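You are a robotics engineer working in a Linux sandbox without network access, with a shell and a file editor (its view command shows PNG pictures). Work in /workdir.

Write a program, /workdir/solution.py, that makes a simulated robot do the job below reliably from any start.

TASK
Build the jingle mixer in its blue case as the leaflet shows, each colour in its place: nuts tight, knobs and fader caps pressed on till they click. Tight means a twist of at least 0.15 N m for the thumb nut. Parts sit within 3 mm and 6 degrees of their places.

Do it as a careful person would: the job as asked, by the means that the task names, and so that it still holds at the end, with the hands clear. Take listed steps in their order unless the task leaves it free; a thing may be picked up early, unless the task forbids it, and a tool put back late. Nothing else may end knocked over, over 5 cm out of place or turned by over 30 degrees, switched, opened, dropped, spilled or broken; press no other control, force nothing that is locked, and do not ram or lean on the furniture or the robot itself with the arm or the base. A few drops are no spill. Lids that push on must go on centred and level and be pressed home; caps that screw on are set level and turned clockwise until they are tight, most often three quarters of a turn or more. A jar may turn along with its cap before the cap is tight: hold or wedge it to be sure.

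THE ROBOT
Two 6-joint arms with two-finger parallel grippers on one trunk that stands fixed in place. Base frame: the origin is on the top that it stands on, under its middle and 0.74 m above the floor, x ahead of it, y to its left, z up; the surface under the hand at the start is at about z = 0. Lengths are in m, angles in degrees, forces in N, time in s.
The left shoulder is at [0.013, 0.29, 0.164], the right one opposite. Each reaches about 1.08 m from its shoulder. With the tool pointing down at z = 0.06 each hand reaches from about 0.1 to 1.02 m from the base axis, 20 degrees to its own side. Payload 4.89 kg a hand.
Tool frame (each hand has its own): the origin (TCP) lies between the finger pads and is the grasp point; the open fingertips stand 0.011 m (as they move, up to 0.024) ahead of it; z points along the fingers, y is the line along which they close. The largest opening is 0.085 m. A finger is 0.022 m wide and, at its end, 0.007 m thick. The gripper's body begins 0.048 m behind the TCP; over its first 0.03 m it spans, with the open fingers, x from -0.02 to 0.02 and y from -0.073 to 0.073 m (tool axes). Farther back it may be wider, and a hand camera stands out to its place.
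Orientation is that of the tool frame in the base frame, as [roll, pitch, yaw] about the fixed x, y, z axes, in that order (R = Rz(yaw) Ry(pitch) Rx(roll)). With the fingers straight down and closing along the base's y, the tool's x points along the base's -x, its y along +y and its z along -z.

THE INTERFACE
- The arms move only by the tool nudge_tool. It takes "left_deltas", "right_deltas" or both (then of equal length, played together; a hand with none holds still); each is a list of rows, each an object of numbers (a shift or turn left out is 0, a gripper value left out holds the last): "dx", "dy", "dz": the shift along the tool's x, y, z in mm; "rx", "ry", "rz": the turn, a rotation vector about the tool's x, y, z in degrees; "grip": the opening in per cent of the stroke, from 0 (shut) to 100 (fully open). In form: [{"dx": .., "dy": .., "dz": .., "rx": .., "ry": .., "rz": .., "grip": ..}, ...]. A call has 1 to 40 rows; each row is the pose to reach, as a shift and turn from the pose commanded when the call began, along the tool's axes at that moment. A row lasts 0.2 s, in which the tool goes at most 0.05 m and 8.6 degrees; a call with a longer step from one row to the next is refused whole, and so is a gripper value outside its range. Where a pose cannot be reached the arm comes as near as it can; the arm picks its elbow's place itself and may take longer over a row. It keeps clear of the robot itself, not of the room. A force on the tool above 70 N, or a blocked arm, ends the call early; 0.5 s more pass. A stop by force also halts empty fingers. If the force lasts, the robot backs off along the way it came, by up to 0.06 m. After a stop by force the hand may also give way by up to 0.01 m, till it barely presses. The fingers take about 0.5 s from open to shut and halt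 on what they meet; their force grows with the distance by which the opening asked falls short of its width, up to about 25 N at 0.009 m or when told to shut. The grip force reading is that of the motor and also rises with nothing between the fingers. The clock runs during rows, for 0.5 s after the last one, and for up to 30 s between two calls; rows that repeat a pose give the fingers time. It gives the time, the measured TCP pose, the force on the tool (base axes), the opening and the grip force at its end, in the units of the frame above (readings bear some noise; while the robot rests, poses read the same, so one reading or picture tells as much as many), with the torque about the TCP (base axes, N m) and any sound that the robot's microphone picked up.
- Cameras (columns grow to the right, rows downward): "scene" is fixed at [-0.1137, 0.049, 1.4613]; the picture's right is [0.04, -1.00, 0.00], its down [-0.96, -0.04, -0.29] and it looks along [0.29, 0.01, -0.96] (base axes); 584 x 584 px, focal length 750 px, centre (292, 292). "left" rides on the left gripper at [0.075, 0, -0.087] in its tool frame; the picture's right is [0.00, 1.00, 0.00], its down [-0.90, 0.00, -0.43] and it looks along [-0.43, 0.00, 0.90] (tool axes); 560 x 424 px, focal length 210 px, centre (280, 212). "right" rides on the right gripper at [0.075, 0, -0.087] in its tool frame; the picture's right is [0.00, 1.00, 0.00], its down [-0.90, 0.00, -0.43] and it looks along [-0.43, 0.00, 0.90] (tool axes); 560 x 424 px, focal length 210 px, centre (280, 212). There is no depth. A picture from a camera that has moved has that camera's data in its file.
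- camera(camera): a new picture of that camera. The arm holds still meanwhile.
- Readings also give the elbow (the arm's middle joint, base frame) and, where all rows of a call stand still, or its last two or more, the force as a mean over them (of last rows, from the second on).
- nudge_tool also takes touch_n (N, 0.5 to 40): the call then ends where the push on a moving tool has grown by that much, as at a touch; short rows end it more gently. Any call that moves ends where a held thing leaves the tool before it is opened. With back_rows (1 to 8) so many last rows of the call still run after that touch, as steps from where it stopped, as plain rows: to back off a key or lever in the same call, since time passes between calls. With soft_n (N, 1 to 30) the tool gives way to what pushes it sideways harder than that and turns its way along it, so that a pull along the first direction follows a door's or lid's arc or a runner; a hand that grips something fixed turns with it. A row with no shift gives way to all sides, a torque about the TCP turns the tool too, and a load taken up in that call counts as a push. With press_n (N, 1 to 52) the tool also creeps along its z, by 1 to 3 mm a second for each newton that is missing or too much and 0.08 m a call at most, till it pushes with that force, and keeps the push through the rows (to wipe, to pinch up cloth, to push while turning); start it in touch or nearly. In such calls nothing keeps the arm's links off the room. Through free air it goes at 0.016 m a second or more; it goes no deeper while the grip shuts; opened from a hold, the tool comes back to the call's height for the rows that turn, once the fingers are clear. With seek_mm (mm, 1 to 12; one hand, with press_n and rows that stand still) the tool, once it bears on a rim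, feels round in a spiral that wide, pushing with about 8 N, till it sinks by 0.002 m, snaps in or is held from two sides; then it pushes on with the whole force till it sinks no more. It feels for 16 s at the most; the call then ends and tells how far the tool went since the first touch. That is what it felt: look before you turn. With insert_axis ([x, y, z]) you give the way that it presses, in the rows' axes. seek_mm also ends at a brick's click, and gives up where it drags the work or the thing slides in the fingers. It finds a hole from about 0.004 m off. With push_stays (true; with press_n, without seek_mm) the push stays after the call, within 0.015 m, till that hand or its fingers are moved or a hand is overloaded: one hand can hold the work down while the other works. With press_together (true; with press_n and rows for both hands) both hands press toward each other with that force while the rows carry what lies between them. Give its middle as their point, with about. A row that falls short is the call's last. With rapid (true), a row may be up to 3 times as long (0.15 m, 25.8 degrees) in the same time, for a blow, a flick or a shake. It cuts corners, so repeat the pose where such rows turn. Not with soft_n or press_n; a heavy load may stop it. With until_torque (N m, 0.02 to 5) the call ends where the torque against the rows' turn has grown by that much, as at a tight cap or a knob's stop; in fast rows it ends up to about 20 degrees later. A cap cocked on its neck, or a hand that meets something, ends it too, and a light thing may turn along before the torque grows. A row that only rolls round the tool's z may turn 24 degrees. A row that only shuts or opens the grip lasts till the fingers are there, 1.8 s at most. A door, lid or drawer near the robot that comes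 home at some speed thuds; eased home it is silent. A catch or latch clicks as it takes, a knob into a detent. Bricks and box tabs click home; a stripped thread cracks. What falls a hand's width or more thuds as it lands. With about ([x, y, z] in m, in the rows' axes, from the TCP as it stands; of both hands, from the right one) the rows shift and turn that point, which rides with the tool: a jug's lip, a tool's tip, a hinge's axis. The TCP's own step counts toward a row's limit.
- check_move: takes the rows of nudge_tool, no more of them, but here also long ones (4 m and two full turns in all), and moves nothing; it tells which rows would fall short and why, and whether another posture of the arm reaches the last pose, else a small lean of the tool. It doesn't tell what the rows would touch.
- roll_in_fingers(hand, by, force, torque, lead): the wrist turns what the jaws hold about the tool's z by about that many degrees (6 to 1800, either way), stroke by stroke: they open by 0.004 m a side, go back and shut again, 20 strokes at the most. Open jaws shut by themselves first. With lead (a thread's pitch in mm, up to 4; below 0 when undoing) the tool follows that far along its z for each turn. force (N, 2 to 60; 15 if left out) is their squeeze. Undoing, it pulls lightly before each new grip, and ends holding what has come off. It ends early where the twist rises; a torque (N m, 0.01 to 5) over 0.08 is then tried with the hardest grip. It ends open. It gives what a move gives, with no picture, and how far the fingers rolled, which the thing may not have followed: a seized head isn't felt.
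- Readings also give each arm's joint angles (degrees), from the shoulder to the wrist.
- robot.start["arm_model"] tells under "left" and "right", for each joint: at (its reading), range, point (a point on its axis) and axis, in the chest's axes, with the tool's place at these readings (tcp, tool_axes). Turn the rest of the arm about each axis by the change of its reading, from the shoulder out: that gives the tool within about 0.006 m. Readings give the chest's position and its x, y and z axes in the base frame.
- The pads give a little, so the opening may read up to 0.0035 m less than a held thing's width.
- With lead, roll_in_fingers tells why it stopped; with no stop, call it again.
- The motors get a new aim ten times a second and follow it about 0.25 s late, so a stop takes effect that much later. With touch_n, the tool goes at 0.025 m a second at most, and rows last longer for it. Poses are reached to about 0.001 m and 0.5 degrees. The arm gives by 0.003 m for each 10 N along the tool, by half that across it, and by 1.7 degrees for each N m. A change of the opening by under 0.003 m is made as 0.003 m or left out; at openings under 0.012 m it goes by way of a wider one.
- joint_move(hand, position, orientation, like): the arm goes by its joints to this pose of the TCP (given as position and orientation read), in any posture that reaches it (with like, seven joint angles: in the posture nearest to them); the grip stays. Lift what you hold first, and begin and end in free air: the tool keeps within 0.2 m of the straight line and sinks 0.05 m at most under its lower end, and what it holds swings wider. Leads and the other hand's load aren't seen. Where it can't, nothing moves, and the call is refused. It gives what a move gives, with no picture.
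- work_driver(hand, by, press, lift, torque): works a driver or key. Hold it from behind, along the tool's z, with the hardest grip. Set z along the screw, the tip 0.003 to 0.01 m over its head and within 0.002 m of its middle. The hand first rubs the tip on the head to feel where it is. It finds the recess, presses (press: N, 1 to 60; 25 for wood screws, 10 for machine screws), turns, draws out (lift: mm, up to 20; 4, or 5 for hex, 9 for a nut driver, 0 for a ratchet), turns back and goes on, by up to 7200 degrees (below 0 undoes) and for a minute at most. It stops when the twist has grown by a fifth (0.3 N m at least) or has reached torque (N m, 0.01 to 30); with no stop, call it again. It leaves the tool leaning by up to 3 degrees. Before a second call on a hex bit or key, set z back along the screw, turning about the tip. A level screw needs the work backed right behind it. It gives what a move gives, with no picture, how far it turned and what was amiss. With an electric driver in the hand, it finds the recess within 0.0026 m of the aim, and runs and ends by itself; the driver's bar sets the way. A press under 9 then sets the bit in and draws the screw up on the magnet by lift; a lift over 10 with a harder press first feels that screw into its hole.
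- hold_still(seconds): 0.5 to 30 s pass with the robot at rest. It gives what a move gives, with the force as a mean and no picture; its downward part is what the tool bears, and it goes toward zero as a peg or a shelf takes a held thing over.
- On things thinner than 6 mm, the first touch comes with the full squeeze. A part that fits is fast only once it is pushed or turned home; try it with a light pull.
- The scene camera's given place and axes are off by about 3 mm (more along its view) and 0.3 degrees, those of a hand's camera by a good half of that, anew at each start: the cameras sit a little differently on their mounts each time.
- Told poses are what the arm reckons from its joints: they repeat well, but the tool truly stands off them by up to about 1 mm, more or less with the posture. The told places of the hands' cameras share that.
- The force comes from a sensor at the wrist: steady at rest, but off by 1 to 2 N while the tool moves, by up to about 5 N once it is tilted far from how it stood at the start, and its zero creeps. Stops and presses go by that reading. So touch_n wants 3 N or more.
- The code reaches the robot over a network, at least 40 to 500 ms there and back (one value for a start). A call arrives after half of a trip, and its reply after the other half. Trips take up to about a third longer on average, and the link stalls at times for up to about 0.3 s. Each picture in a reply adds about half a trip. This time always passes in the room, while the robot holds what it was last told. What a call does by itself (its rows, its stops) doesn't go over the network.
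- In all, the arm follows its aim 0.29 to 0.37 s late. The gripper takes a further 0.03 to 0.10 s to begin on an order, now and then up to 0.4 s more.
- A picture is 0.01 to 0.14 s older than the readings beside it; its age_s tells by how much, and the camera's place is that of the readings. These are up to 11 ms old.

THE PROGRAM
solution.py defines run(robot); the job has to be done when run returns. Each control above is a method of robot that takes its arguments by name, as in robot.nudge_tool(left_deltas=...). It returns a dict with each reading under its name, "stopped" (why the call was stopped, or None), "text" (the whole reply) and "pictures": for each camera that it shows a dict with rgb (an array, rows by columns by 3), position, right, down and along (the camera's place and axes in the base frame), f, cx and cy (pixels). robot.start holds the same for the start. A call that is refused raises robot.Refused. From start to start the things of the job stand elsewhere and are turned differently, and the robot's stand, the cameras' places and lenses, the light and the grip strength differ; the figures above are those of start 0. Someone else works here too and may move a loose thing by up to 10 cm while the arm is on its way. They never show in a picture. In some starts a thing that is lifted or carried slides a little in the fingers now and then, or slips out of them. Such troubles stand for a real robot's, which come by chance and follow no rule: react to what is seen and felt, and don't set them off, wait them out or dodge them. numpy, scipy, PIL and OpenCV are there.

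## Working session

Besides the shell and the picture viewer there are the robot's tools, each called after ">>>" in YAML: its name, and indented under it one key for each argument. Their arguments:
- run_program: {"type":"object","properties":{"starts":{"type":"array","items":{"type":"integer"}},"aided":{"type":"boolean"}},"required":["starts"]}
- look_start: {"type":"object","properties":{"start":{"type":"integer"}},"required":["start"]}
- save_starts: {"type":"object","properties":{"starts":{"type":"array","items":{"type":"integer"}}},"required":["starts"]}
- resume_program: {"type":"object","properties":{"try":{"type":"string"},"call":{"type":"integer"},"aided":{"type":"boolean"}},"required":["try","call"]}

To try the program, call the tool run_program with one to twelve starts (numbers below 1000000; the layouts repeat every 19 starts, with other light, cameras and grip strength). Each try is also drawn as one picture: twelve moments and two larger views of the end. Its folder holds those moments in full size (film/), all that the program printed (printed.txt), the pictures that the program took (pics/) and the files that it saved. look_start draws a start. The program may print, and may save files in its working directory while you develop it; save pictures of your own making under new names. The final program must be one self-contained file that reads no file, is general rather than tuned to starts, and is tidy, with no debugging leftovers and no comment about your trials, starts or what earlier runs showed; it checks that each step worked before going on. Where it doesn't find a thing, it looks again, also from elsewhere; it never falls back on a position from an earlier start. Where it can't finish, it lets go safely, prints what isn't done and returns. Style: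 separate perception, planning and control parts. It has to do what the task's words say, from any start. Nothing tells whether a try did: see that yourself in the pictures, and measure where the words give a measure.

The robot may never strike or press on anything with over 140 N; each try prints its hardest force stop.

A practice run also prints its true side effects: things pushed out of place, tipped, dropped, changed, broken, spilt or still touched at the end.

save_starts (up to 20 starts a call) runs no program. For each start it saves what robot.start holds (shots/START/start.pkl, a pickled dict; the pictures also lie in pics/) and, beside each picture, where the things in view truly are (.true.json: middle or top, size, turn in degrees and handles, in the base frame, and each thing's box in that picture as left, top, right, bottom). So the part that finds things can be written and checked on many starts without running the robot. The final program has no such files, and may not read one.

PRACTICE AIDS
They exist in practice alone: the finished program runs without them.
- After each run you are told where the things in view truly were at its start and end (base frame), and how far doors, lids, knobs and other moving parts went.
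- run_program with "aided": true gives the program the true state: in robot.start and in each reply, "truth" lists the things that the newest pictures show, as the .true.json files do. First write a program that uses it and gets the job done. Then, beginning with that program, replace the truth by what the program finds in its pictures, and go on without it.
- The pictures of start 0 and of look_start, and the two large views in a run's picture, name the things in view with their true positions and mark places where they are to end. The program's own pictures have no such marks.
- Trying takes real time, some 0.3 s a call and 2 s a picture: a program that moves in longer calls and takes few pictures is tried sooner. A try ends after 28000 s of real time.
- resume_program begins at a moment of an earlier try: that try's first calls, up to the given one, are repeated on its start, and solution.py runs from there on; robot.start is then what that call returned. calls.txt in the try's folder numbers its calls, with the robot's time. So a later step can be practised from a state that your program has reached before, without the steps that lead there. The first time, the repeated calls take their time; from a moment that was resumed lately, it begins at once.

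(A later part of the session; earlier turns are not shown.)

```bash
cd /workdir; cat dev/p2b_parts.py dev/p2c_bench.py dev/p4a_control.py
```

```text
# ======================================================================================
# Perception: the small parts
# ======================================================================================

PAINT = {"red": (200, 55, 52), "orange": (230, 125, 48), "ochre": (170, 130, 45), "yellow": (225, 190, 55),
         "green": (62, 130, 68), "blue": (62, 100, 180), "purple": (100, 62, 138), "white": (225, 225, 222)}
WARM = ("orange", "ochre", "yellow")
HUES = {("red",): (-18, 13), WARM: (13, 75), ("green",): (95, 160), ("blue",): (205, 240), ("purple",): (250, 295)}


def oblong(width, length):
    return np.array([(1, 1), (-1, 1), (-1, -1), (1, -1)]) * (width / 2, length / 2)


def disc(radius, corners=24):
    angles = np.arange(corners) * 2 * np.pi / corners
    return radius * np.stack([np.cos(angles), np.sin(angles)], 1)


@dataclass(eq=False)
class Kind:
    """A kind of small part, as prisms (outline, foot, top) round the middle of its foot.

    It looks the same after a turn by `symmetry`, or after any turn if that is 0."""
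    name: str
    size: tuple
    prisms: list
    symmetry: float
    colours: tuple

    @property
    def height(self):
        return self.size[2]

    @property
    def corners(self):
        return [np.array([(*corner, z) for corner in outline for z in (foot, top)])
                for outline, foot, top in self.prisms]


PAD = Kind("pad", (26, 26, 22), [(oblong(25.6, 25.6), 0, 21.8), (oblong(32, 32), 0, 2)], 90,
           ("green", "orange", "purple", "white"))
NUT = Kind("thumb nut", (24.5, 24.5, 14), [(disc(12.3), 5, 14)], 0, ("ochre",))
KNOB = Kind("knob", (20, 20, 19), [(disc(9.8), 0.5, 18.7)], 0, ("red", "blue", "yellow"))
CAP = Kind("fader cap", (14, 24, 16), [(oblong(13.5, 23.3), 0.5, 15.7)], 180, ("red", "blue", "yellow"))
KINDS = (PAD, NUT, KNOB, CAP)


@dataclass(eq=False)
class Part:
    """A small part that was seen, and how well its outline matched."""
    kind: Kind
    colour: str
    pose: Pose
    quality: float = 1.0

    @property
    def middle(self):
        return self.pose((0, 0, self.kind.height / 2))


def tint(colours):
    """Colours freed of their brightness."""
    return unit(np.asarray(colours, float) + 8)


class Outline(Edges):
    """The silhouette of a part: where its own tint ends."""
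    swell = 1.1

    def __init__(self, kind):
        self.kind = kind
        samples = []
        for index, (outline, foot, top) in enumerate(kind.prisms):
            corners = np.c_[outline, np.zeros(len(outline))]
            sides = np.roll(corners, -1, 0) - corners
            walls = unit(np.cross(sides, UP))
            for corner, side, wall, before in zip(corners, sides, walls, np.roll(walls, 1, 0)):
                for start, span, face in ((top, side, UP), (foot, side, -UP), (foot, (top - foot) * UP, before)):
                    count = round(norm(span * (1, 1, 0.6)) / 2.6)
                    samples += [(corner + start * UP + (k + 1) / (count + 1) * span, unit(span), wall, face, index)
                                for k in range(count)]
        points, along, self.wall, self.face, self.prism = map(np.array, zip(*samples))
        super().__init__(points, along, self.wall + self.face, LUMA)

    def seen_from(self, eye):
        sight = eye - self.points
        seen = ((sight * self.wall).sum(1) > 0) != ((sight * self.face).sum(1) > 0)
        if len(self.kind.prisms) > 1:
            for index, corners in enumerate(self.kind.corners):
                bounds = (np.array([corners.min(0), corners.max(0)])[:, None] - self.points) / (sight + 1e-9)
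                seen &= (self.prism == index) | (bounds.min(0).max(1) > bounds.max(0).min(1))
        return seen

    def profiles(self, colours, samples):
        tints = tint(colours)
        return -255 * norm(tints - (np.median(tints[:, 0], 0) if len(tints) else 0))


def white_top_edges():
    """A white pad has the tray's tint, but its top is brighter than its sides and than what is behind it."""
    edges = Edges.rectangle((0, 0), (25.5, 25.5), PAD.height - 0.3, (0.2, 0.3, 0.5), pitch=2.6)
    edges.swell = 1.2
    return edges


OUTLINES = {kind: Outline(kind) for kind in KINDS}
WHITE_TOP = white_top_edges()


def hue_saturation_value(colours):
    hsv = cv2.cvtColor(np.float32(colours).reshape(-1, 1, 3) / 255, cv2.COLOR_RGB2HSV).reshape(np.shape(colours))
    return (hsv[..., 0] + 40) % 360 - 40, hsv[..., 1], hsv[..., 2]


def colour_blobs(view):
    """Patches of the parts' colours: the colours that each may be, and its outline."""
    hue, saturation, value = hue_saturation_value(cv2.GaussianBlur(view.rgb, (0, 0), 0.7))
    lit = view.free & (value > 0.13)
    wood = lit & (hue > 25) & (hue < 55) & (saturation > 0.2) & (saturation < 0.5)
    wood_hue, wood_saturation = np.median([hue[wood], saturation[wood]], 1) if wood.sum() > 3000 else (38, 0.35)
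    unlike_wood = (saturation - wood_saturation) / 0.2 + (abs(hue - wood_hue) / 13) ** 2
    for colours, least in [(colours, 1) for colours in HUES] + [(WARM, 1.6)]:
        low, high = HUES[colours]
        mask = lit & (unlike_wood > least) & (hue >= low) & (hue < high) & (saturation > 0.3)
        mask = cv2.morphologyEx(mask.astype(np.uint8), cv2.MORPH_OPEN, np.ones((3, 3)))
        mask = cv2.morphologyEx(mask, cv2.MORPH_CLOSE, np.ones((3, 3)))
        for contour in cv2.findContours(mask, cv2.RETR_EXTERNAL, cv2.CHAIN_APPROX_NONE)[0]:
            if 30 < cv2.contourArea(contour) < 12000:
                yield colours, contour[:, 0]


def silhouette(view, kind, pose):
    return cv2.convexHull(view.project(pose(np.vstack(kind.corners))).astype(np.float32))


def centroid(polygon):
    moments = cv2.moments(polygon)
    return np.array([moments["m10"], moments["m01"]]) / max(moments["m00"], 1e-9)


def overlay(view, kind, pose, hull):
    """Slides the pose till the part's silhouette lies on the hull; gives the overlap and that pose."""
    z = pose((0, 0, kind.height / 2))[2]
    pose = pose.shifted(view.at_height(centroid(hull), z) - view.at_height(centroid(silhouette(view, kind, pose)), z))
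    shape = silhouette(view, kind, pose)
    shared = cv2.intersectConvexConvex(shape, hull)[0]
    return shared / (cv2.contourArea(shape) + cv2.contourArea(hull) - shared), pose


def ring(radius, z, count=8):
    return np.c_[disc(radius, count), np.full(count, z)]


def has_hole(view, part):
    """Whether the middle of the part's top is darker than all that lies round it."""
    inner, outer = (view.colours(view.project(part.pose(ring(radius, part.kind.height, 24)))).max(-1)
                    for radius in (1.2, 5.3))
    return np.median(inner) < 0.85 * outer.min()


def has_colour(view, part):
    top = view.colours(view.project(part.pose(ring(5, part.kind.height))))
    hue, saturation, value = hue_saturation_value(np.median(top, 0))
    if part.colour == "white":
        return saturation < 0.22 and value > 0.45
    low, high = next(span for colours, span in HUES.items() if part.colour in colours)
    return low <= hue < high and saturation > 0.3


def fit_part(view, kind, colour, pose, freedom=FLAT, reaches=(3, 2, 1.5)):
    freedom = tuple(axis for axis in freedom if axis != 5 or kind.symmetry)
    models = [OUTLINES[kind]] + [WHITE_TOP] * (colour == "white")
    fit = max((fit_edges([view], edges, pose, freedom, reaches) for edges in models), key=lambda fit: fit.share)
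    part = Part(kind, colour, fit.pose, fit.share * min(fit.count / 14, 1))
    if not has_colour(view, part) or has_hole(view, part) != (kind is NUT):
        part.quality *= 0.6
    return part


def coloured_parts(view, support):
    """Upright coloured parts. support(point) is the height on which a part stands there, or None."""
    for colours, contour in colour_blobs(view):
        hull = cv2.convexHull((contour[:, None] + oblong(0.8, 0.8)).reshape(-1, 2).astype(np.float32))
        foot = support(view.at_height(centroid(hull), 12))
        if foot is None:
            continue
        guesses = []
        for kind in KINDS:
            for colour in set(colours) & set(kind.colours):
                x, y, _ = view.at_height(centroid(hull), foot + kind.height / 2)
                overlap, pose = max((overlay(view, kind, Pose.flat(x, y, foot, yaw), hull)
                                     for yaw in np.arange(0, kind.symmetry or 1, 10)), key=lambda pair: pair[0])
                if overlap > 0.55:
                    part = fit_part(view, kind, colour, pose)
                    part.quality *= min(overlap + 0.15, 1)
                    guesses.append(part)
        if guesses:
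            yield max(guesses, key=lambda part: part.quality)


def white_pads(view, support, pitch=1.6):
    """Colourless squares of a pad's size that are brighter than what lies on each of their sides."""
    guesses = []
    half = round(PAD.size[0] / 2 / pitch)
    for yaw in range(0, 90, 15):
        grid = plane_grid(Pose.flat(*view.at_height(view.middle - (0, 70), PAD.height + 2), yaw), 256, 256, pitch)
        image, shown = view.resample(grid)
        pale = cv2.GaussianBlur(image[..., 2], (0, 0), 1.0)
        sides = []
        for axis, window in enumerate(((13, 3), (3, 13))):
            slope = np.gradient(pale, axis=axis)
            slope = cv2.blur(shown * slope / (abs(slope) + 2), window)
            sides += [np.roll(sign * slope, sign * half, axis) for sign in (-1, 1)]
        score = (np.min(sides, 0) + np.mean(sides, 0)) * (hue_saturation_value(image)[1] < 0.22)
        peaks = (score == cv2.dilate(score, np.ones((15, 15)))) & (score > 0.5)
        guesses += [(value, Pose.flat(*spot, yaw)) for value, spot in zip(score[peaks], grid[peaks])
                    if support(spot) is not None]
    for guess in distinct_best(guesses, 3):
        foot = support(guess.p)
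        x, y, _ = view.at_height(view.project(guess.p), foot + PAD.height)
        yield fit_part(view, PAD, "white", Pose.flat(x, y, foot, guess.yaw))


def spot_parts(view, support, known=(), least_quality=0.66):
    """The upright parts in a view. Those known from before are also looked for right where they were."""
    found = [*coloured_parts(view, support), *sorted(white_pads(view, support), key=lambda part: part.quality)[-1:]]
    found.sort(key=lambda part: -part.quality)
    found += [fit_part(view, part.kind, part.colour, part.pose) for part in known]
    parts = []
    for part in found:
        if part.quality > least_quality and all(norm(part.middle - other.middle) > 12 for other in parts):
            parts.append(part)
    return parts


def held_shift(view, part):
    """How far a held part seems shifted along the hand's x. View and part are in the hand's axes."""
    edges = OUTLINES[part.kind]
    seen = edges.seen_from(part.pose.inverse()(view.pose.p)) | (edges.points[:, 2] > part.kind.height - 1)
    points = part.pose(edges.points[seen & (abs(edges.along @ part.pose.R[1]) > 0.7)])
    points = points[abs(points[:, 1]) < part.kind.size[0] / 2 - 2.5]
    shifts = np.arange(-9, 9.1, 0.2)
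    colours = view.colours(view.project(points + shifts[:, None, None] * (1, 0, 0)))
    steps, shifts = norm(colours[6:] - colours[:-6]), shifts[3:-3]
    return shifts[((steps / (steps + 20)).mean(1) - 0.01 * abs(shifts)).argmax()]


def colour_costs(colours, names):
    return norm(tint(colours)[:, None] - tint([PAINT[name] for name in names]))


def read_plan(view, leaflet):
    """The colours that the leaflet's plan gives to the frames, shafts and levers, or None."""
    def colour_at(place):
        pixels = view.project(leaflet(on_plan(ring(4, 0) * (0.7, 1.3, 1) + (*place, 0))))
        return np.median(view.colours(pixels), 0) if view.shows(pixels).all() else np.zeros(3)

    grey = np.mean([colour_at(place) for place in ((18, 28), (61, -72), (97, 30), (-100, -35))], 0)
    plan = {}
    for kind, places in ((PAD, FRAMES), (KNOB, SHAFTS), (CAP, LEVERS)):
        names = kind.colours * (len(places) // len(kind.colours))
        costs = colour_costs([colour_at(place) * (170, 168, 158) / (grey + 1) for place in places], names)
        rows, columns = linear_sum_assignment(costs)
        regret = costs[:, columns] - costs[rows, columns][:, None]
        if any(names[columns[i]] != names[columns[j]] and regret[i, j] + regret[j, i] < 0.1
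               for i, j in itertools.combinations(rows, 2)):
            return None
        plan[kind] = [names[column] for column in columns]
    return plan


# ======================================================================================
# Perception: what is known of the bench
# ======================================================================================

SEAT_Z = {PAD: BOARD_Z, NUT: PANEL_Z + 0.2, KNOB: PANEL_Z + 1, CAP: PANEL_Z + 1}
ENTRY_Z = {PAD: BOARD_Z + 3.5, NUT: STUD_Z, KNOB: SHAFT_Z, CAP: LEVER_Z}


@dataclass(eq=False)
class Place:
    """Where a small part belongs."""
    kind: Kind
    colour: str
    spot: tuple
    filled: bool = False
    attempts: int = 0

    def pose(self, deck, turn=0.0):
        return deck @ Pose.flat(*self.spot, SEAT_Z[self.kind], turn)


class Bench:
    """The poses of the things, as the right hand's camera last saw them.

    `top` is the uppermost of case, board and panel so far, and `deck` its frame, set down on the table."""

    def __init__(self):
        self.top = CASE
        self.deck = self.tray = self.leaflet = None
        self.places, self.loose = [], []

    def support(self, point):
        """The height on which a part would stand there, or None where none can."""
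        def over(frame, size):
            return frame is not None and (abs(frame.inverse()(point)[:2]) < np.divide(size, 2)).all()

        if over(self.leaflet.levelled() @ Pose.flat(0, 300, 0), (LEAFLET_SIZE[0], 600)):
            return None
        if over(self.deck, CASE_SIZE):
            return PANEL_Z if self.top is PANEL else BOARD_Z
        return TRAY_FLOOR_Z if over(self.tray, TRAY_SIZE) else 0.0

    def fitted(self):
        return [Part(place.kind, place.colour, place.pose(self.deck)) for place in self.places if place.filled]

    def note_parts(self, view, reach=400.0):
        """Brings the list of loose parts up to date. Returns those that this view shows."""
        near = [part for part in self.loose if part.pose.distance(view.pose) < 0.7 * reach
                and view.shows(silhouette(view, part.kind, part.pose)).all()]
        seen = [part for part in spot_parts(view, self.support, near) if part.pose.distance(view.pose) < reach
                and all(norm((part.middle - other.middle)[:2]) > 18 for other in self.fitted())]
        self.loose = seen + [part for part in self.loose if (part not in near or has_colour(view, part))
                             and all(norm(part.middle - other.middle) > 14 for other in seen)]
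        return seen

    def forget(self, part):
        self.loose = [other for other in self.loose if other is not part]

    def stock(self, kind, colour):
        return [part for part in self.loose if (part.kind, part.colour) == (kind, colour)]

    def note_deck(self, view):
        """Measures the uppermost plate anew. Tells whether it is still about where it was."""
        thing, z = {CASE: (CASE, 0), BOARD: (LAID_BOARD, BOARD_Z), PANEL: (PANEL, PANEL_Z)}[self.top]
        pose = thing.refine(view, self.deck.raised(z))
        if pose:
            self.deck = pose.at_height(0)
        return pose is not None

    def shows_filled(self, view, place):
        seat = place.pose(self.deck)
        part = fit_part(view, place.kind, place.colour, seat)
        return part.quality > 0.5 and part.pose.distance(seat) < 2.5 and part.pose.angle(seat) < 5


# ======================================================================================
# Control
# ======================================================================================

class Rig:
    """The robot, with its newest readings and the number of clicks that it has heard."""

    def __init__(self, robot):
        self.robot = robot
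        self.readings = robot.start
        self.clicks = 0
        self.left, self.right = Arm(self, "left"), Arm(self, "right")

    def call(self, control, **arguments):
        try:
            self.readings = getattr(self.robot, control)(**arguments)
        except self.robot.Refused as refusal:
            raise Setback(f"the robot refused a move: {refusal}") from refusal
        self.clicks += any(line.startswith("heard") and ("snap" in line or "click" in line)
                           for line in self.readings["text"].splitlines())
        return self.readings


class Arm:
    """One arm with its gripper and camera. aim is the pose that it was last told to reach."""

    def __init__(self, rig, side):
        self.rig, self.side = rig, side
        self.reach = Reach(rig.robot.start["arm_model"][side])
        self.aim = self.pose
        self.mount = np.zeros(6)

    def reading(self, name):
        return np.array(self.rig.readings[f"{self.side}_{name}"], float)

    @property
    def pose(self):
        axes = Rotation.from_euler("xyz", self.reading("orientation"), degrees=True)
        return Pose(1000 * self.reading("position"), axes.as_matrix())

    @property
    def opening(self):
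        return 1000 * float(self.reading("gripper_width"))

    def look(self):
        picture = self.rig.robot.camera(camera=self.side)["pictures"][self.side]
        return View(picture, self.opening, self.mount)

    def rows(self, path, grip=None):
        rows = []
        for pose in path:
            step = self.aim.inverse() @ pose
            row = dict(zip(("dx", "dy", "dz", "rx", "ry", "rz"), map(float, (*step.p, *rotation_vector(step.R)))))
            rows.append(row if grip is None else {**row, "grip": float(100 * grip / OPEN)})
        return rows

    def reaches(self, *poses, grip=None):
        rows = self.rows(self.reach.path([self.aim, *poses], 120, 45), grip)
        try:
            return "fall short" not in self.rig.robot.check_move(**{f"{self.side}_deltas": rows})["text"]
        except self.rig.robot.Refused:
            return False

    def nudge(self, rows, end, **options):
        """Runs rows that lead to the pose `end`. Returns why they were stopped, or None."""
        reply = self.rig.call("nudge_tool", **{f"{self.side}_deltas": rows}, **options)
        stop = reply["stopped"] or ("out of reach" if "out of reach" in reply["text"] else None)
        self.aim = self.pose if stop or "press_n" in options else end
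        return stop

    def follow(self, path, grip=None, **options):
        """Runs the path, one pose a row. Returns why it was stopped, or None."""
        stop = None
        while path and not stop:
            count = next((i for i, pose in enumerate(path) if i == 40 or self.aim.angle(pose) > 170), len(path))
            stop = self.nudge(self.rows(path[:count], grip), path[count - 1], **options)
            path = path[count:]
        return stop

    def glide(self, path, grip=None):
        """Runs a path through free air and comes to rest."""
        stop = self.follow(path + path[-1:], grip)
        if stop:
            raise Setback(f"the {self.side} arm was stopped: {stop}")
        if self.aim.distance(self.pose) > 0.9 or self.aim.angle(self.pose) > 0.45:
            self.aim = self.pose

    def move(self, *poses, step=40.0, turn=8.0, grip=None, about=(0, 0, 0)):
        self.glide(self.reach.path([self.aim, *poses], step, turn, about), grip)

    def line_up(self, pose):
        """Moves to a pose near by, and makes up for what the arm then misses it by."""
        self.move(pose, step=8, turn=3)
        miss = (self.pose.p - pose.p) * (1, 1, 0)
        if norm(miss) > 0.6:
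            self.aim = self.pose
            self.move(pose.raised(2), pose.shifted(miss / 2))
            self.aim = pose

    def feel(self, pose, step, grip=None):
        """Moves towards the pose till something is touched. Tells whether it was."""
        return bool(self.follow(self.reach.path([self.aim, pose], step, 4), grip, touch_n=4.5))

    def press(self, force, rows=3, **options):
        self.follow([self.aim] * rows, press_n=force, insert_axis=(-UP @ self.aim.R).tolist(), **options)

    def grip(self, opening):
        self.follow([self.aim] * 2, min(opening, OPEN))

    def roll(self, angle, step, sink=0.0, openings=None, **options):
        """Turns clockwise about the fingers' own axis, with the grip set to two openings before and after."""
        count = max(1, math.ceil(abs(angle) / step))
        rows = [{"rz": float(angle * k / count), "dz": float(sink * k / count)} for k in range(1, count + 1)]
        if openings:
            before, after = ({"grip": float(100 * opening / OPEN)} for opening in openings)
            rows = [before, *rows, {**rows[-1], **after}]
        return self.nudge(rows, self.aim @ Pose.flat(0, 0, sink, angle), **options)
```

```bash
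cd /workdir; cat dev/p4b_skills.py
```

```text
class Worker:
    """What both arms can do."""

    def __init__(self, arm, bench):
        self.arm, self.bench = arm, bench
        self.planner = Planner(bench, arm.reach, [arm.rig.left.reach.base, arm.rig.right.reach.base])
        self.view = None

    def rise(self, z=CARRY_Z, grip=None):
        if self.arm.aim.p[2] < z - 1:
            self.arm.move(backed_to(self.arm.aim, z), step=20, grip=grip)

    def search(self, thing, viewpoints, heights=(None,)):
        """Looks for a large thing from one viewpoint after another."""
        for viewpoint in viewpoints:
            self.arm.move(viewpoint, grip=OPEN)
            self.view = self.arm.look()
            for z in heights:
                pose = thing.find(self.view, z)
                if pose:
                    return pose
        raise Setback(f"the {thing.name} was not found")

    def calibrate(self):
        """Finds the case, and from it how the camera sits on this hand. Returns the case's pose."""
        side = -np.sign(self.arm.reach.base[1])
        case = self.search(CASE, CASE_VIEWPOINTS)
        views = []
        for offset, yaw, pitch in (((0, -60 * side, 200), 0, 0), ((0, 0, 130), -60 * side, 0), ((0, 0, 130), 0, -20),
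                                   ((-30, 40 * side, 120), 0, 20), ((0, 0, 130), 100 * side, 0)):
            self.arm.move(hand_pose(case.at_height(0).p + offset, yaw, pitch))
            views.append(self.arm.look())
        mount = calibrate_mount(views, CASE.edges, case)
        case = fit_edges(views, CASE.edges, case, LEVEL).pose
        if not all(CASE.refine(view, case) for view in views):
            raise Setback("the case moved while it was measured")
        self.arm.mount = mount
        return case.at_height(0)


CASE_VIEWPOINTS = [hand_pose(point) for point in ((330, 70, 260), (330, -20, 280), (330, 160, 280), (260, 70, 300))]
PLATE_VIEWPOINTS = [hand_pose(point) for point in
                    ((340, 420, 240), (540, 420, 280), (440, 420, 320), (400, 560, 300), (540, 560, 300),
                     (330, 280, 300))]
SAGS = [(0, 0, 0), (6, 0, 0), (-6, 0, 0)] + [(0, side * angle, 0) for angle in (7, 15, 24) for side in (-1, 1)]


class PlateLayer(Worker):
    """Lays the board and the panel on the studs, with the left arm.

    `hold` is a held plate's pose in the hand's axes, and `trail` the poses by which it has come."""

    def __init__(self, arm, bench):
        super().__init__(arm, bench)
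        self.hold = None
        self.trail = []

    def come(self):
        self.arm.move(hand_pose((380, 400, max(self.arm.aim.p[2], 250))), grip=OPEN)

    def park(self):
        self.rise(150)
        self.come()
        self.arm.move(hand_pose((193, 840, 350), 60))

    def find(self, plate):
        viewpoints = PLATE_VIEWPOINTS[plate is PANEL_PLATE:] + PLATE_VIEWPOINTS[:1] + CASE_VIEWPOINTS[:1]
        return self.search(plate.thing, viewpoints, (RACK_Z, 3, 42))

    def choose_grip(self, plate, pose):
        for grip in self.planner.plate_grips(plate, pose):
            if self.arm.reaches(backed_to(pose @ grip, 200), pose @ grip):
                return grip
        raise Setback(f"the {plate.thing.name} cannot be carried from where it lies")

    def pick(self, plate):
        arm = self.arm
        pose = self.find(plate)
        grip = self.choose_grip(plate, pose)
        arm.move(backed_to(pose @ grip, 200), backed(pose @ grip, 70), grip=plate.width + 18)
        pose = plate.thing.track(arm.look(), pose)
        if not pose:
            raise Setback(f"the {plate.thing.name} is no longer where it was")
        hand = pose @ grip
        arm.move(backed(hand, 28), step=15)
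        if arm.feel(backed(hand, 4 * plate.fingertips_down), 5):
            raise Setback(f"the fingers met something over the {plate.thing.name}")
        if plate.fingertips_down:
            arm.feel(backed(hand, -2), 1)
        arm.grip(0)
        self.hold, self.trail = arm.pose.inverse() @ pose, self.planner.plate_lift(pose)
        self.check_grip(plate)
        self.carry(*self.trail, step=8)

    def check_grip(self, plate):
        if abs(self.arm.opening - plate.width) > 3.5:
            raise Setback(f"the {plate.thing.name} is not in the fingers")

    def measure_hold(self, plate):
        """Sees how the plate hangs in the fingers now. Returns its pose."""
        self.check_grip(plate)
        view, guess = self.arm.look(), self.arm.pose @ self.hold
        fits = (fit_edges([view], plate.thing.edges, self.arm.pose @ Pose((0, 0, 0), rotation(sag)) @ self.hold, FREE,
                          (12, 8, 5, 3, 2, 1.5))
                for sag in SAGS)
        pose = next((fit.pose for fit in fits if plate.thing.trusts(fit)), None) or plate.thing.find(view, guess.p[2])
        if not pose:
            raise Setback(f"the {plate.thing.name} has slid in the fingers")
        self.hold = self.arm.pose.inverse() @ pose
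        return pose

    def bring(self, plate):
        """Carries the plate to beside the case."""
        start = self.measure_hold(plate).levelled().at_height(PLATE_CARRY_Z)
        plan = self.planner.plate_route(start, self.bench.deck, self.hold)
        if not plan:
            raise Setback(f"there is no way to the case with the {plate.thing.name}")
        self.carry(*plan[0])
        self.trail += plan[0]

    def carry(self, *poses, step=22.0, turn=6.0):
        self.arm.move(*(pose @ self.hold.inverse() for pose in poses), step=step, turn=turn, about=self.hold.p)

    def lay(self, plate, case):
        """Lowers the plate on the studs. Tells whether it went down; if not, it is lifted again."""
        arm = self.arm
        self.carry(case.raised(PLATE_CARRY_Z))
        self.measure_hold(plate)
        self.carry(case.raised(SHAFT_Z + 10), step=8, turn=3)
        self.measure_hold(plate)
        arm.line_up(case.raised(SHAFT_Z + 6) @ self.hold.inverse())
        for attempt in range(3):
            if attempt:
                arm.press(8, seek_mm=2 + attempt)
            arm.feel(arm.aim.raised(plate.z - 2.5 - (arm.pose @ self.hold).p[2]), 2)
            pose = self.measure_hold(plate)
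            if plate.lies_flat(pose):
                return True
        arm.move(arm.aim.raised(PLATE_CARRY_Z - pose.p[2]), step=6)
        return False

    def release(self):
        self.arm.grip(self.arm.opening + 12)
        self.hold = None
        self.rise(130)

    def is_laid(self, plate, case):
        self.arm.move(hand_pose(case.p + (40, 0, 150)), grip=OPEN)
        pose = plate.thing.track(self.arm.look(), case.raised(plate.z))
        return bool(pose) and plate.lies_flat(pose) and pose.angle(case) < 5

    def find_case(self):
        """The case's pose; once the board is in, the mean of both, since the panel has to fit both."""
        viewpoints = [hand_pose(self.bench.deck.p + (40, 0, 170)), *CASE_VIEWPOINTS]
        case = self.search(CASE, viewpoints).at_height(0)
        board = self.bench.top is BOARD and LAID_BOARD.refine(self.view, case.raised(BOARD_Z))
        if board:
            return Pose.flat(*(case.p + board.p)[:2] / 2, 0, case.yaw + wrap(board.yaw - case.yaw) / 2)
        return case

    def let_go(self):
        """Takes what the hand may still hold back to where it came from."""
        if self.hold and self.arm.opening > 3:
            pose = self.arm.pose @ self.hold
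            self.carry(pose.at_height(PLATE_CARRY_Z), *reversed(self.trail), step=15, turn=4)
            self.arm.feel(self.trail[0].at_height(0) @ self.hold.inverse(), 3)
        if self.hold:
            self.release()
        self.rise(130)


PART_VIEWPOINTS = [((90, -270, 200), 0), ((-30, -230, 190), 0), ((-130, -200, 190), 90),
                   ((170, -400, 200), 0), ((-220, -230, 200), 120), ((30, -380, 170), 60), ((-110, -60, 170), 90),
                   ((70, -170, 150), -40), ((-80, -260, 150), 160), ((20, -260, 140), 90), ((30, 0, 170), 0),
                   ((-110, 110, 170), 90), ((30, 180, 200), 60)]
NUT_OPENING = 33.0


class Fitter(Worker):
    """Fetches the small parts and fits them, with the right arm. `held` is a part in the hand's axes."""

    def __init__(self, arm, bench):
        super().__init__(arm, bench)
        self.held = None
        self.strength = 25.0
        self.misses = []

    def travel(self, goal, *further, grip=None):
        """Goes up, across and down to the goal, if it and the further poses can be reached. Tells whether."""
        arm = self.arm
        routes = itertools.islice(self.planner.routes(arm.aim, goal), 3)
        route = next((route for route in routes if arm.reaches(*route, goal, *further, grip=grip)), None)
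        if route:
            legs = (([arm.aim, route[0]], 20), (route, 42), ([route[-1], goal], 16))
            arm.glide([pose for poses, step in legs for pose in arm.reach.path(poses, step, 8.2)], grip)
        return route is not None

    def park(self):
        """Waits aside, with the camera on the case."""
        self.rise()
        self.arm.move(hand_pose((self.bench.deck.p[0] + 50, -200, 200), 40), hand_pose((380, -380, 260), 100, 20),
                      grip=OPEN)

    def read_leaflet(self):
        x, y, _ = self.bench.deck.p
        self.bench.leaflet = self.search(LEAFLET, [hand_pose((x + dx, y + dy, 220), 0, 30)
                                                   for dx, dy in ((40, -130), (0, -60), (20, -220), (0, 40))])
        for offset in ((-65, 0, 75), (-50, 25, 80), (-80, -30, 90)):
            self.arm.move(hand_pose(self.bench.leaflet(PLAN_MIDDLE) + offset, 0, 30))
            view = self.arm.look()
            self.bench.leaflet = LEAFLET.track(view, self.bench.leaflet) or self.bench.leaflet
            plan = read_plan(view, self.bench.leaflet)
            if plan:
                return plan
        raise Setback("the colours in the leaflet could not be read")

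    def views_round(self, viewpoints):
        """Looks at the loose parts from one viewpoint after another."""
        for offset, yaw in viewpoints:
            viewpoint = hand_pose(self.bench.deck.p + offset, yaw)
            outward = unit(np.r_[viewpoint.p[:2] - self.arm.reach.base, 0])
            if self.travel(viewpoint.shifted(outward * max(20 - self.arm.reach.slack(viewpoint), 0)), grip=OPEN):
                view = self.arm.look()
                tray = self.bench.tray
                tray = tray and TRAY.refine(view, tray) or TRAY.find(view) or tray
                self.bench.tray = tray and tray.at_height(0)
                yield self.bench.note_parts(view)

    def survey(self):
        list(self.views_round(PART_VIEWPOINTS[:3]))

    def find_deck(self):
        """Looks at the mixer from above."""
        self.travel(hand_pose(self.bench.deck.p + (40, 0, 150)), grip=OPEN)
        if not self.bench.note_deck(self.arm.look()):
            thing, z = (PANEL, PANEL_Z) if self.bench.top is PANEL else (CASE, RIM_Z)
            self.bench.deck = self.search(thing, CASE_VIEWPOINTS, (z,)).levelled().at_height(0)

    def locate(self, kind, colour):
        views = self.views_round(PART_VIEWPOINTS)
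        while not self.bench.stock(kind, colour):
            if next(views, None) is None:
                raise Setback(f"no {colour} {kind.name} was found")
        return max(self.bench.stock(kind, colour), key=lambda part: part.quality - part.pose.distance(self.arm.aim) / 900)

    def keeps_missing(self, hand):
        return sum(hand.distance(miss) < 8 and hand.angle(miss) < 10 for miss in self.misses) > 1

    def approach(self, kind, colour):
        """Brings the hand over a part of this sort. Returns the part, as seen from there, and its grasp."""
        for _ in range(6):
            part = self.locate(kind, colour)
            grasp = next((grasp for grasp in self.planner.grasps(part) if not self.keeps_missing(grasp.hand)
                          and self.travel(backed(grasp.hand, 42), grasp.hand, grip=max(grasp.opening, 45))), None)
            if grasp:
                seen = [other for other in self.bench.note_parts(self.arm.look())
                        if (other.kind, other.colour) == (kind, colour) and other.pose.distance(part.pose) < 10]
                for other in seen:
                    for better in self.planner.grasps(other):
                        if better.hand.angle(grasp.hand) < 25:
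                            return other, better
                self.misses.append(grasp.hand)
            self.bench.forget(part)
        raise Setback(f"the hand could not get at a {colour} {kind.name}")

    def pick(self, kind, colour):
        """Takes up a part. Tells whether it sits in the fingers so that it can be fitted."""
        arm = self.arm
        part, grasp = self.approach(kind, colour)
        self.misses.append(grasp.hand)
        arm.move(backed(grasp.hand, kind.height), step=15, grip=grasp.opening)
        self.bench.forget(part)
        if arm.feel(grasp.hand, 5) and arm.pose.distance(grasp.hand) > 2:
            raise Setback(f"the fingers met something beside the {kind.name}")
        arm.grip(0)
        if abs(arm.opening - grasp.width) > grasp.leeway:
            raise Setback(f"the fingers missed the {kind.name}")
        self.misses.clear()
        self.strength = float(arm.reading("finger_force"))
        self.held = replace(part, pose=Pose(arm.pose.inverse()(part.pose.p) * (1, 0, 1), grasp.hold.R))
        return grasp.direct

    def put_down(self):
        """Stands the held part on a free spot."""
        arm, part = self.arm, self.held
        rest = next((rest for rest in self.planner.rests(part, arm.aim) if self.travel(rest.raised(14), rest)), None)
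        if not rest:
            raise Setback(f"there is no free spot for the {part.kind.name}")
        arm.feel(rest.raised(-8), 2.5)
        self.bench.loose.append(replace(part, pose=rest @ part.pose))
        self.release(12)

    def release(self, play):
        self.arm.grip(self.arm.opening + play)
        self.held = None
        self.rise()

    def let_go(self):
        if self.held and self.arm.opening > 8:
            self.put_down()
        else:
            self.release(8)

    def offer(self, place):
        """Carries the held part over its place and lowers it till it bears."""
        arm, bench = self.arm, self.bench
        drop = ENTRY_Z[place.kind] - SEAT_Z[place.kind]

        def hand(turn):
            return place.pose(bench.deck, turn) @ self.held.pose.inverse()

        turn = next((turn for turn in self.planner.turns(place, self.held.pose)
                     if self.travel(hand(turn).raised(drop + 16), hand(turn))), None)
        if turn is None:
            raise Setback(f"the place of the {place.kind.name} is out of reach")
        view = arm.look()
        shift = held_shift(view.within(arm.pose), self.held)
        if abs(shift) < 2.3:
            self.held.pose = self.held.pose.shifted((0.8 * shift, 0, 0))
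        elif place.attempts % 3:
            raise Setback(f"the {place.kind.name} has slid in the fingers")
        if not bench.note_deck(view):
            raise Setback("the mixer is no longer where it was")
        arm.line_up(hand(turn).raised(drop + 3))
        arm.feel(hand(turn).raised(-2), 1.5 if drop < 9 else 2.2)

    def foot_height(self):
        return (self.arm.pose @ self.held.pose).p[2]

    def sink(self, z, force):
        """Feels round, if need be, till the held part's foot is below this height."""
        if self.foot_height() > z:
            self.arm.press(force, seek_mm=3)
        if self.foot_height() > z:
            raise Setback(f"the {self.held.kind.name} did not go on")

    def seat_pad(self):
        self.sink(SEAT_Z[PAD] + 1.5, 8)
        self.release(5)

    def press_on(self, place):
        """Presses a knob or cap on till it clicks; from above, if it only slides in the fingers."""
        arm, clicks = self.arm, self.arm.rig.clicks
        self.sink(ENTRY_Z[place.kind] - 4, 10)
        if arm.rig.clicks == clicks:
            arm.press(25, rows=5)
        top = (arm.pose @ self.held.pose).at_height(SEAT_Z[place.kind] + place.kind.height)
        self.release(8)
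        if arm.rig.clicks == clicks:
            hand = Pose(top.p + TIP * UP, arm.aim.R)
            arm.move(hand.raised(14), step=10, grip=0)
            arm.feel(hand.raised(-2), 2.5)
            arm.press(32, rows=7)
            is_home = arm.pose.p[2] < hand.p[2] + 0.5
            self.rise(grip=45)
            if arm.rig.clicks == clicks and not is_home:
                raise Setback(f"the {place.kind.name} did not click")

    def squeeze(self, force):
        """The opening to ask for, to grip a nut with about this force."""
        return NUT.size[0] - 9 * force / self.strength

    def screw_down(self):
        """Runs the held nut down in light, quick strokes, then tries it and nips it up with a firm grip."""
        arm = self.arm
        self.sink(STUD_Z - 1.5, 8)
        lowest = self.planner.lowest_spin(arm.pose, NUT_OPENING)

        def regrip(roll, force):
            sink = min(arm.pose.p[2] - lowest - 0.9, 0)
            arm.roll(arm.reach.roll(arm.pose) - roll, 23.8, sink, (NUT_OPENING, self.squeeze(force)))
            if abs(arm.opening - NUT.size[0]) > 1.6:
                raise Setback("the nut is not on its stud")

        arm.grip(self.squeeze(15))
        for _ in range(14):
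            angle = arm.reach.roll(arm.pose) + ROLL_LIMIT
            if arm.roll(angle, 23.8, angle / 360, until_torque=0.11):
                regrip(max(arm.reach.roll(arm.pose), -40), 30)
                if arm.roll(70, 5, until_torque=0.18):
                    arm.roll(30, 5)
                    return self.release(8)
            regrip(ROLL_LIMIT, 15)
        raise Setback("the nut did not get tight")

    def fit(self, place):
        place.attempts += 1
        for _ in range(3):
            if self.pick(place.kind, place.colour):
                break
            self.put_down()
        else:
            raise Setback(f"the {place.kind.name} could not be gripped squarely")
        self.offer(place)
        if place.kind is PAD:
            self.seat_pad()
        elif place.kind is NUT:
            self.screw_down()
        else:
            self.press_on(place)
        self.confirm(place)

    def confirm(self, place):
        """Looks whether the part sits in its place; if it does not seem to, also from other sides."""
        for yaw in (None, 0, 90, 170):
            if yaw is None or self.travel(hand_pose(place.pose(self.bench.deck).at_height(CARRY_Z).p, yaw), grip=OPEN):
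                view = self.arm.look()
                if self.bench.note_deck(view) and self.bench.shows_filled(view, place):
                    place.filled = True
                    return
        raise Setback(f"the {place.kind.name} does not sit in its place")
```

```bash
cd /workdir; cat dev/p5_job.py dev/dbg.py dev/sm.sh dev/ed.py; cat tmp/big.py tmp/ov.py
```

```text
# ======================================================================================
# The job
# ======================================================================================

class Job:
    """The leaflet's steps, in their order."""

    def __init__(self, robot):
        self.rig, self.bench = Rig(robot), Bench()
        self.layer = PlateLayer(self.rig.left, self.bench)
        self.fitter = Fitter(self.rig.right, self.bench)

    def steps(self):
        return [("reading the leaflet and finding the parts", self.prepare),
                ("the circuit board", lambda: self.lay(BOARD_PLATE)),
                ("the jingle pads", lambda: self.fit_all(PAD)),
                ("the front panel", lambda: self.lay(PANEL_PLATE)),
                ("the thumb nuts", lambda: self.fit_all(NUT)),
                ("the knobs", lambda: self.fit_all(KNOB)),
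                ("the fader caps", lambda: self.fit_all(CAP))]

    @staticmethod
    def persist(action, *remedies, attempts=6):
        """Does the action; after a setback, first the remedies and then the action again."""
        for attempt in range(attempts):
            try:
                for remedy in remedies if attempt else ():
                    remedy()
                return action()
            except Setback as setback:
                print(f"Setback: {setback}.")
                if attempt == attempts - 1:
                    raise

    def prepare(self):
        for worker in (self.layer, self.fitter):
            worker.rise(345)
        self.layer.park()
        self.rig.right.move(hand_pose((330, -150, 345)))
        self.bench.deck = self.persist(self.fitter.calibrate, attempts=3)
        plan = {NUT: NUT.colours * len(STUDS), **self.persist(self.fitter.read_leaflet, attempts=2)}
        self.bench.places = [Place(kind, colour, spot)
                             for kind, spots in ((PAD, FRAMES), (NUT, STUDS), (KNOB, SHAFTS), (CAP, LEVERS))
                             for spot, colour in zip(spots, plan[kind])]
        self.persist(self.fitter.survey, attempts=2)

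    def lay(self, plate):
        self.fitter.park()
        self.layer.come()
        if plate is BOARD_PLATE:
            self.persist(self.layer.calibrate, attempts=3)
        self.persist(lambda: self.try_to_lay(plate), self.layer.let_go)
        self.bench.top = plate.thing
        self.layer.park()
        self.persist(self.fitter.find_deck, attempts=2)

    def try_to_lay(self, plate):
        layer = self.layer
        case = layer.find_case()
        before = CASE.track(self.rig.right.look(), case, FLAT)
        layer.pick(plate)
        layer.bring(plate)
        after = CASE.track(self.rig.right.look(), before or case, FLAT)
        self.bench.deck = case
        if not after or after.distance(before or case) > (2 if before else 6) or after.angle(case) > 2:
            self.fitter.find_deck()
            self.fitter.park()
            case = self.bench.deck
        if not (layer.lay(plate, case) or layer.lay(plate, case)):
            raise Setback(f"the {plate.thing.name} did not go down on the studs")
        layer.release()
        if not layer.is_laid(plate, case):
            raise Setback(f"the {plate.thing.name} does not lie flat in its place")

    def fit_all(self, kind):
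        for place in self.bench.places:
            if place.kind is kind:
                self.persist(lambda: self.fitter.fit(place), self.fitter.let_go, self.fitter.find_deck)

    def withdraw(self):
        for action in (self.fitter.let_go, self.layer.let_go, lambda: self.fitter.rise(200)):
            try:
                action()
            except Setback as setback:
                print(f"While letting go: {setback}.")


def run(robot):
    job = Job(robot)
    steps = job.steps()
    try:
        while steps:
            steps[0][1]()
            steps.pop(0)
        print("The mixer is built.")
    except Setback as setback:
        print(f"Stopped, because {setback}. Not done: {'; '.join(name for name, _ in steps)}.")
    job.withdraw()

import pickle, time
np.set_printoptions(suppress=True, linewidth=200, precision=2)
_STD = ('t:', 'head pan', 'left_', 'right_', 'chest', 'left joints', 'right joints')
_N = [0]; _T0 = time.time()
_LOG = open('log.txt', 'w')
def log(*a): print(*a, file=_LOG, flush=True)
def ps(p): return f'{p.p.round(1)} yaw {p.yaw:.2f} tilt {p.tilt:.2f}'
def hs(p): return f'{p.p.round(1)} yaw {hand_yaw(p):.1f} lean {np.degrees(p.R[:2,2]).round(1)}'
class _Spy:
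    def __init__(s, robot):
        s._r = robot; s.start = robot.start; s.Refused = robot.Refused; s.last = robot.start; s.truth = []
        if 'left_position' not in s.start: s.start = robot.hold_still(seconds=0.5); _N[0] += 1
        if 'arm_model' not in s.start:
            s.start = dict(s.start, arm_model={h: dict(point=[[.06, k*.42, 0]]+[[.5, k*(.42-.1336), 0]]*6, axis=[[0, 1, 0]]*7) for h, k in (('left', 1), ('right', -1))})
    def __getattr__(s, name):
        def f(**kw):
            _N[0] += 1
            r = getattr(s._r, name)(**kw)
            if name == 'camera':
                c = kw['camera']; s.truth = r.get('truth', [])
                m = getattr(_RIG[0], c).mount if c != 'scene' else None
                pickle.dump(dict(r, read={k: v for k, v in s.last.items() if k not in ('pictures', 'truth')}, mount=m), open(f'v{_N[0]:03d}.pkl', 'wb'))
                log(_N[0], 'camera', c)
            elif name == 'check_move': log(_N[0], 'check', r['text'][:110])
            else:
                s.last = r
                h = kw.get('hand') or ('left' if 'left_deltas' in kw else 'right')
                P = Pose(1000*np.array(r[h+'_position']), Rotation.from_euler('xyz', r[h+'_orientation'], degrees=True).as_matrix())
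                ex = [l.replace("the force on the tool changed by as much as was asked; the commanded pose now lies on the row's line, as far along as the tool got",'TOUCH').replace('stopped in row','stop') for l in r['text'].split('\n') if not l.startswith(_STD)]
                log(_N[0], f"t{r['t']:.0f}/{time.time()-_T0:.0f}", h[0], name[:5], {k: v for k, v in kw.items() if 'deltas' not in k and k != 'hand'} or '', hs(P), 'F', r[h+'_force'], 'T', r[h+'_wrist_torque'], 'w', round(1000*r[h+'_gripper_width'], 1), r[h+'_finger_force'], ex or '')
            return r
        return f
_RIG = [None]
_init = Rig.__init__
def _new(s, robot): _RIG[0] = s; _init(s, _Spy(robot))
Rig.__init__ = _new
def truth(*names):
    T = [t for t in _RIG[0].robot.truth if any(n in t['name'] for n in names)]
    for t in T: log('   true', t['name'], t['centre'], t['yaw'], t['tilt'], t['foot_top_z'])
    return T
import builtins
def print(*a, **k):
    builtins.print(*a, **k)
    if 'file' not in k: log('##', *a)
def _wrap(cls, name, show):
    f = getattr(cls, name) if cls else globals()[name]
    def g(*a, **k):
        r = f(*a, **k)
        try: log('  >', name, show(a, r))
        except Exception as e: log('  > logerr', name, e)
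        return r
    if cls: setattr(cls, name, g)
    else: globals()[name] = g
def _near(p):
    T = [t for t in _RIG[0].robot.truth if norm(1000*np.array(t['centre'][:2])-p[:2]) < 12]
    return [(t['name'], t['centre'][:2], t['yaw'], t['tilt'], t['foot_top_z']) for t in T]
_wrap(None, 'calibrate_mount', lambda a, r: r)
def _inhand(part):
    H = _RIG[0].right.pose
    return [((H.inverse()(1000*np.array(t['centre']))-part.middle).round(1), t['tilt']) for t in _RIG[0].robot.truth if norm(H.inverse()(1000*np.array(t['centre']))-part.middle) < 16]
_wrap(None, 'held_shift', lambda a, r: (a[1].kind.name, a[1].pose.p, round(r, 1), _inhand(a[1])))
_wrap(Bench, 'note_deck', lambda a, r: (r, ps(a[0].deck)))
_wrap(Bench, 'note_parts', lambda a, r: (len(r), len(a[0].loose)))
_wrap(Bench, 'shows_filled', lambda a, r: (r, (lambda s: (lambda p: (p.pose.p-s.p, round(p.pose.angle(s), 1), round(p.quality, 2), _near(s.p)))(fit_part(a[1], a[2].kind, a[2].colour, s)))(a[2].pose(a[0].deck))))
_wrap(Fitter, 'approach', lambda a, r: (r[0].colour, r[0].kind.name, ps(r[0].pose), round(r[0].quality, 2), r[1].direct, _near(r[0].pose.p)))
_wrap(Fitter, 'offer', lambda a, r: (round(a[0].foot_height(), 1), ((a[0].arm.pose @ a[0].held.pose).p - a[1].pose(a[0].bench.deck).p)))
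_wrap(PlateLayer, 'measure_hold', lambda a, r: (ps(r), _near(r.p)))
_wrap(Worker, 'search', lambda a, r: (a[1].name, ps(r)))
np.set_printoptions(legacy='1.25')
#!/bin/sh
# sm.sh run pattern : summary lines
cd /workdir; d=$(ls -dt runs/${1:-*}*/ | head -1); grep -E "${2:-^  >|^##}" $d/log.txt | sed 's/array//g; s/.head pan, tilt: \[[^]]*\].,\?//; s/ \[\]//; s/ T \[[^]]*\]//; s/nudge//; s/lean \[[^]]*\] //; s/, .insert_axis.: \[[^]]*\]//; s/; the commanded pose is now the measured one//; s/ tilt 0.00//; s/  */ /g' | cut -c1-${3:-170}
def sub(f,a,b):
    f='/workdir/dev/'+f; s=open(f).read(); assert s.count(a)==1,(f,a,s.count(a)); open(f,'w').write(s.replace(a,b))
def between(f,a,z,b):
    "replace from marker a up to (not including) marker z"
    f='/workdir/dev/'+f; s=open(f).read(); assert s.count(a)==1,(f,a,s.count(a)); i=s.index(a); j=s.index(z,i+1) if z else len(s); open(f,'w').write(s[:i]+b+s[j:])
from ov import *
def draw(v,things,S=1.4,label=''):
    im=cv2.resize(v.rgb.astype(np.uint8),None,fx=S,fy=S,interpolation=cv2.INTER_CUBIC)[...,::-1].copy()
    f=lambda p:tuple(((p+0.5)*S-0.5).round().astype(int).tolist())
    for E,P in things:
        for p in v.project(P(E.points[E.seen_from(P.inverse()(v.pose.p))])): cv2.circle(im,f(p),2,(0,0,255),-1)
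        m=match_edges(v,E,P,1.5)
        for p in m.pixels[abs(m.errors(P))<0.7]: cv2.circle(im,f(p),2,(255,255,0),-1)
    im=im[::-1,::-1].copy(); cv2.putText(im,label,(3,16),0,0.6,(255,0,255),2); return im
def V(run,n): return load(glob.glob(f'/workdir/runs/{run}*')[0]+f'/v{n:03d}.pkl')
def handof(v):
    r=v.read; return Pose(1000*np.array(r[v.hand+'_position']),Rotation.from_euler('xyz',r[v.hand+'_orientation'],degrees=True).as_matrix())
import re
def events(batch,pat):
    "yield (run, line index, lines, number of last camera call) for log lines that match"
    for d in sorted(glob.glob(f'/workdir/runs/{batch}*')):
        L=open(d+'/log.txt').read().split('\n'); n=None
        for i,l in enumerate(L):
            if ' camera ' in l: n=int(l.split()[0])
            if re.search(pat,l): yield d.split('/')[-1],i,L,n
def nums(s): return [float(x) for x in re.findall(r'-?\d+\.?\d*',s)]
def lastdeck(L,i):
    l=next(l for l in L[i::-1] if '> note_deck' in l); a=nums(l); return Pose.flat(*a[:4])
import sys; sys.path.insert(0,'/workdir/dev')
from dv import *
W=pickle.load(open('/workdir/tmp/W.pkl','rb'))
def true_parts(v):
    for t in v.truth:
        n=t['name']
        for k,key in ((PAD,'pad'),(NUT,'nut'),(KNOB,'knob'),(CAP,'cap')):
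            if key in n and 'mixer' not in n:
                yield Part(k,'ochre' if k is NUT else n.split()[0],Pose.flat(1000*t['centre'][0],1000*t['centre'][1],1000*t['foot_top_z'][0],t['yaw']))
def crop(v,part,S=7,H=18,pts=True,label=''):
    c=v.project(part.middle).round().astype(int)
    im=cv2.copyMakeBorder(v.rgb.astype(np.uint8),200,200,200,200,0)[c[1]-H+200:c[1]+H+200,c[0]-H+200:c[0]+H+200]
    im=cv2.resize(im,None,fx=S,fy=S,interpolation=cv2.INTER_CUBIC)[...,::-1].copy()
    f=lambda p:tuple((((p-c+H)+0.5)*S-0.5).round().astype(int).tolist())
    if pts:
        E=WHITE_TOP if part.colour=="white" else OUTLINES[part.kind]
        for p in v.project(part.pose(E.points[E.seen_from(part.pose.inverse()(v.pose.p))])): cv2.circle(im,f(p),2,(0,0,0),-1)
        for p in match_edges(v,E,part.pose,2.5).pixels: cv2.circle(im,f(p),1,(255,255,0),-1)
    cv2.putText(im,label or f'{part.quality:.2f}',(3,14),0,0.5,(255,0,255),1)
    return im
def save(I,cols):
    while len(I)%cols: I.append(I[0]*0)
    cv2.imwrite('/workdir/tmp/a.png',np.vstack([np.hstack(I[i:i+cols]) for i in range(0,len(I),cols)]))
if __name__=='__main__':
    I=[]
    for s,r in ((3,1),(7,2),(12,1),(16,1)):
        v=load(f'survey/{s}/R{r}.pkl',W[s]['mount']); seen=set()
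        for p in true_parts(v):
            if (p.kind,p.colour) in seen or p.colour in('purple','blue'): continue
            seen.add((p.kind,p.colour))
            q=fit_part(v,p.kind,p.colour,p.pose); print(s,p.kind.name,p.colour,(q.pose.p-p.pose.p).round(1),round(q.pose.yaw-p.pose.yaw),round(q.quality,2))
            I.append(crop(v,q))
    save(I,6)
```

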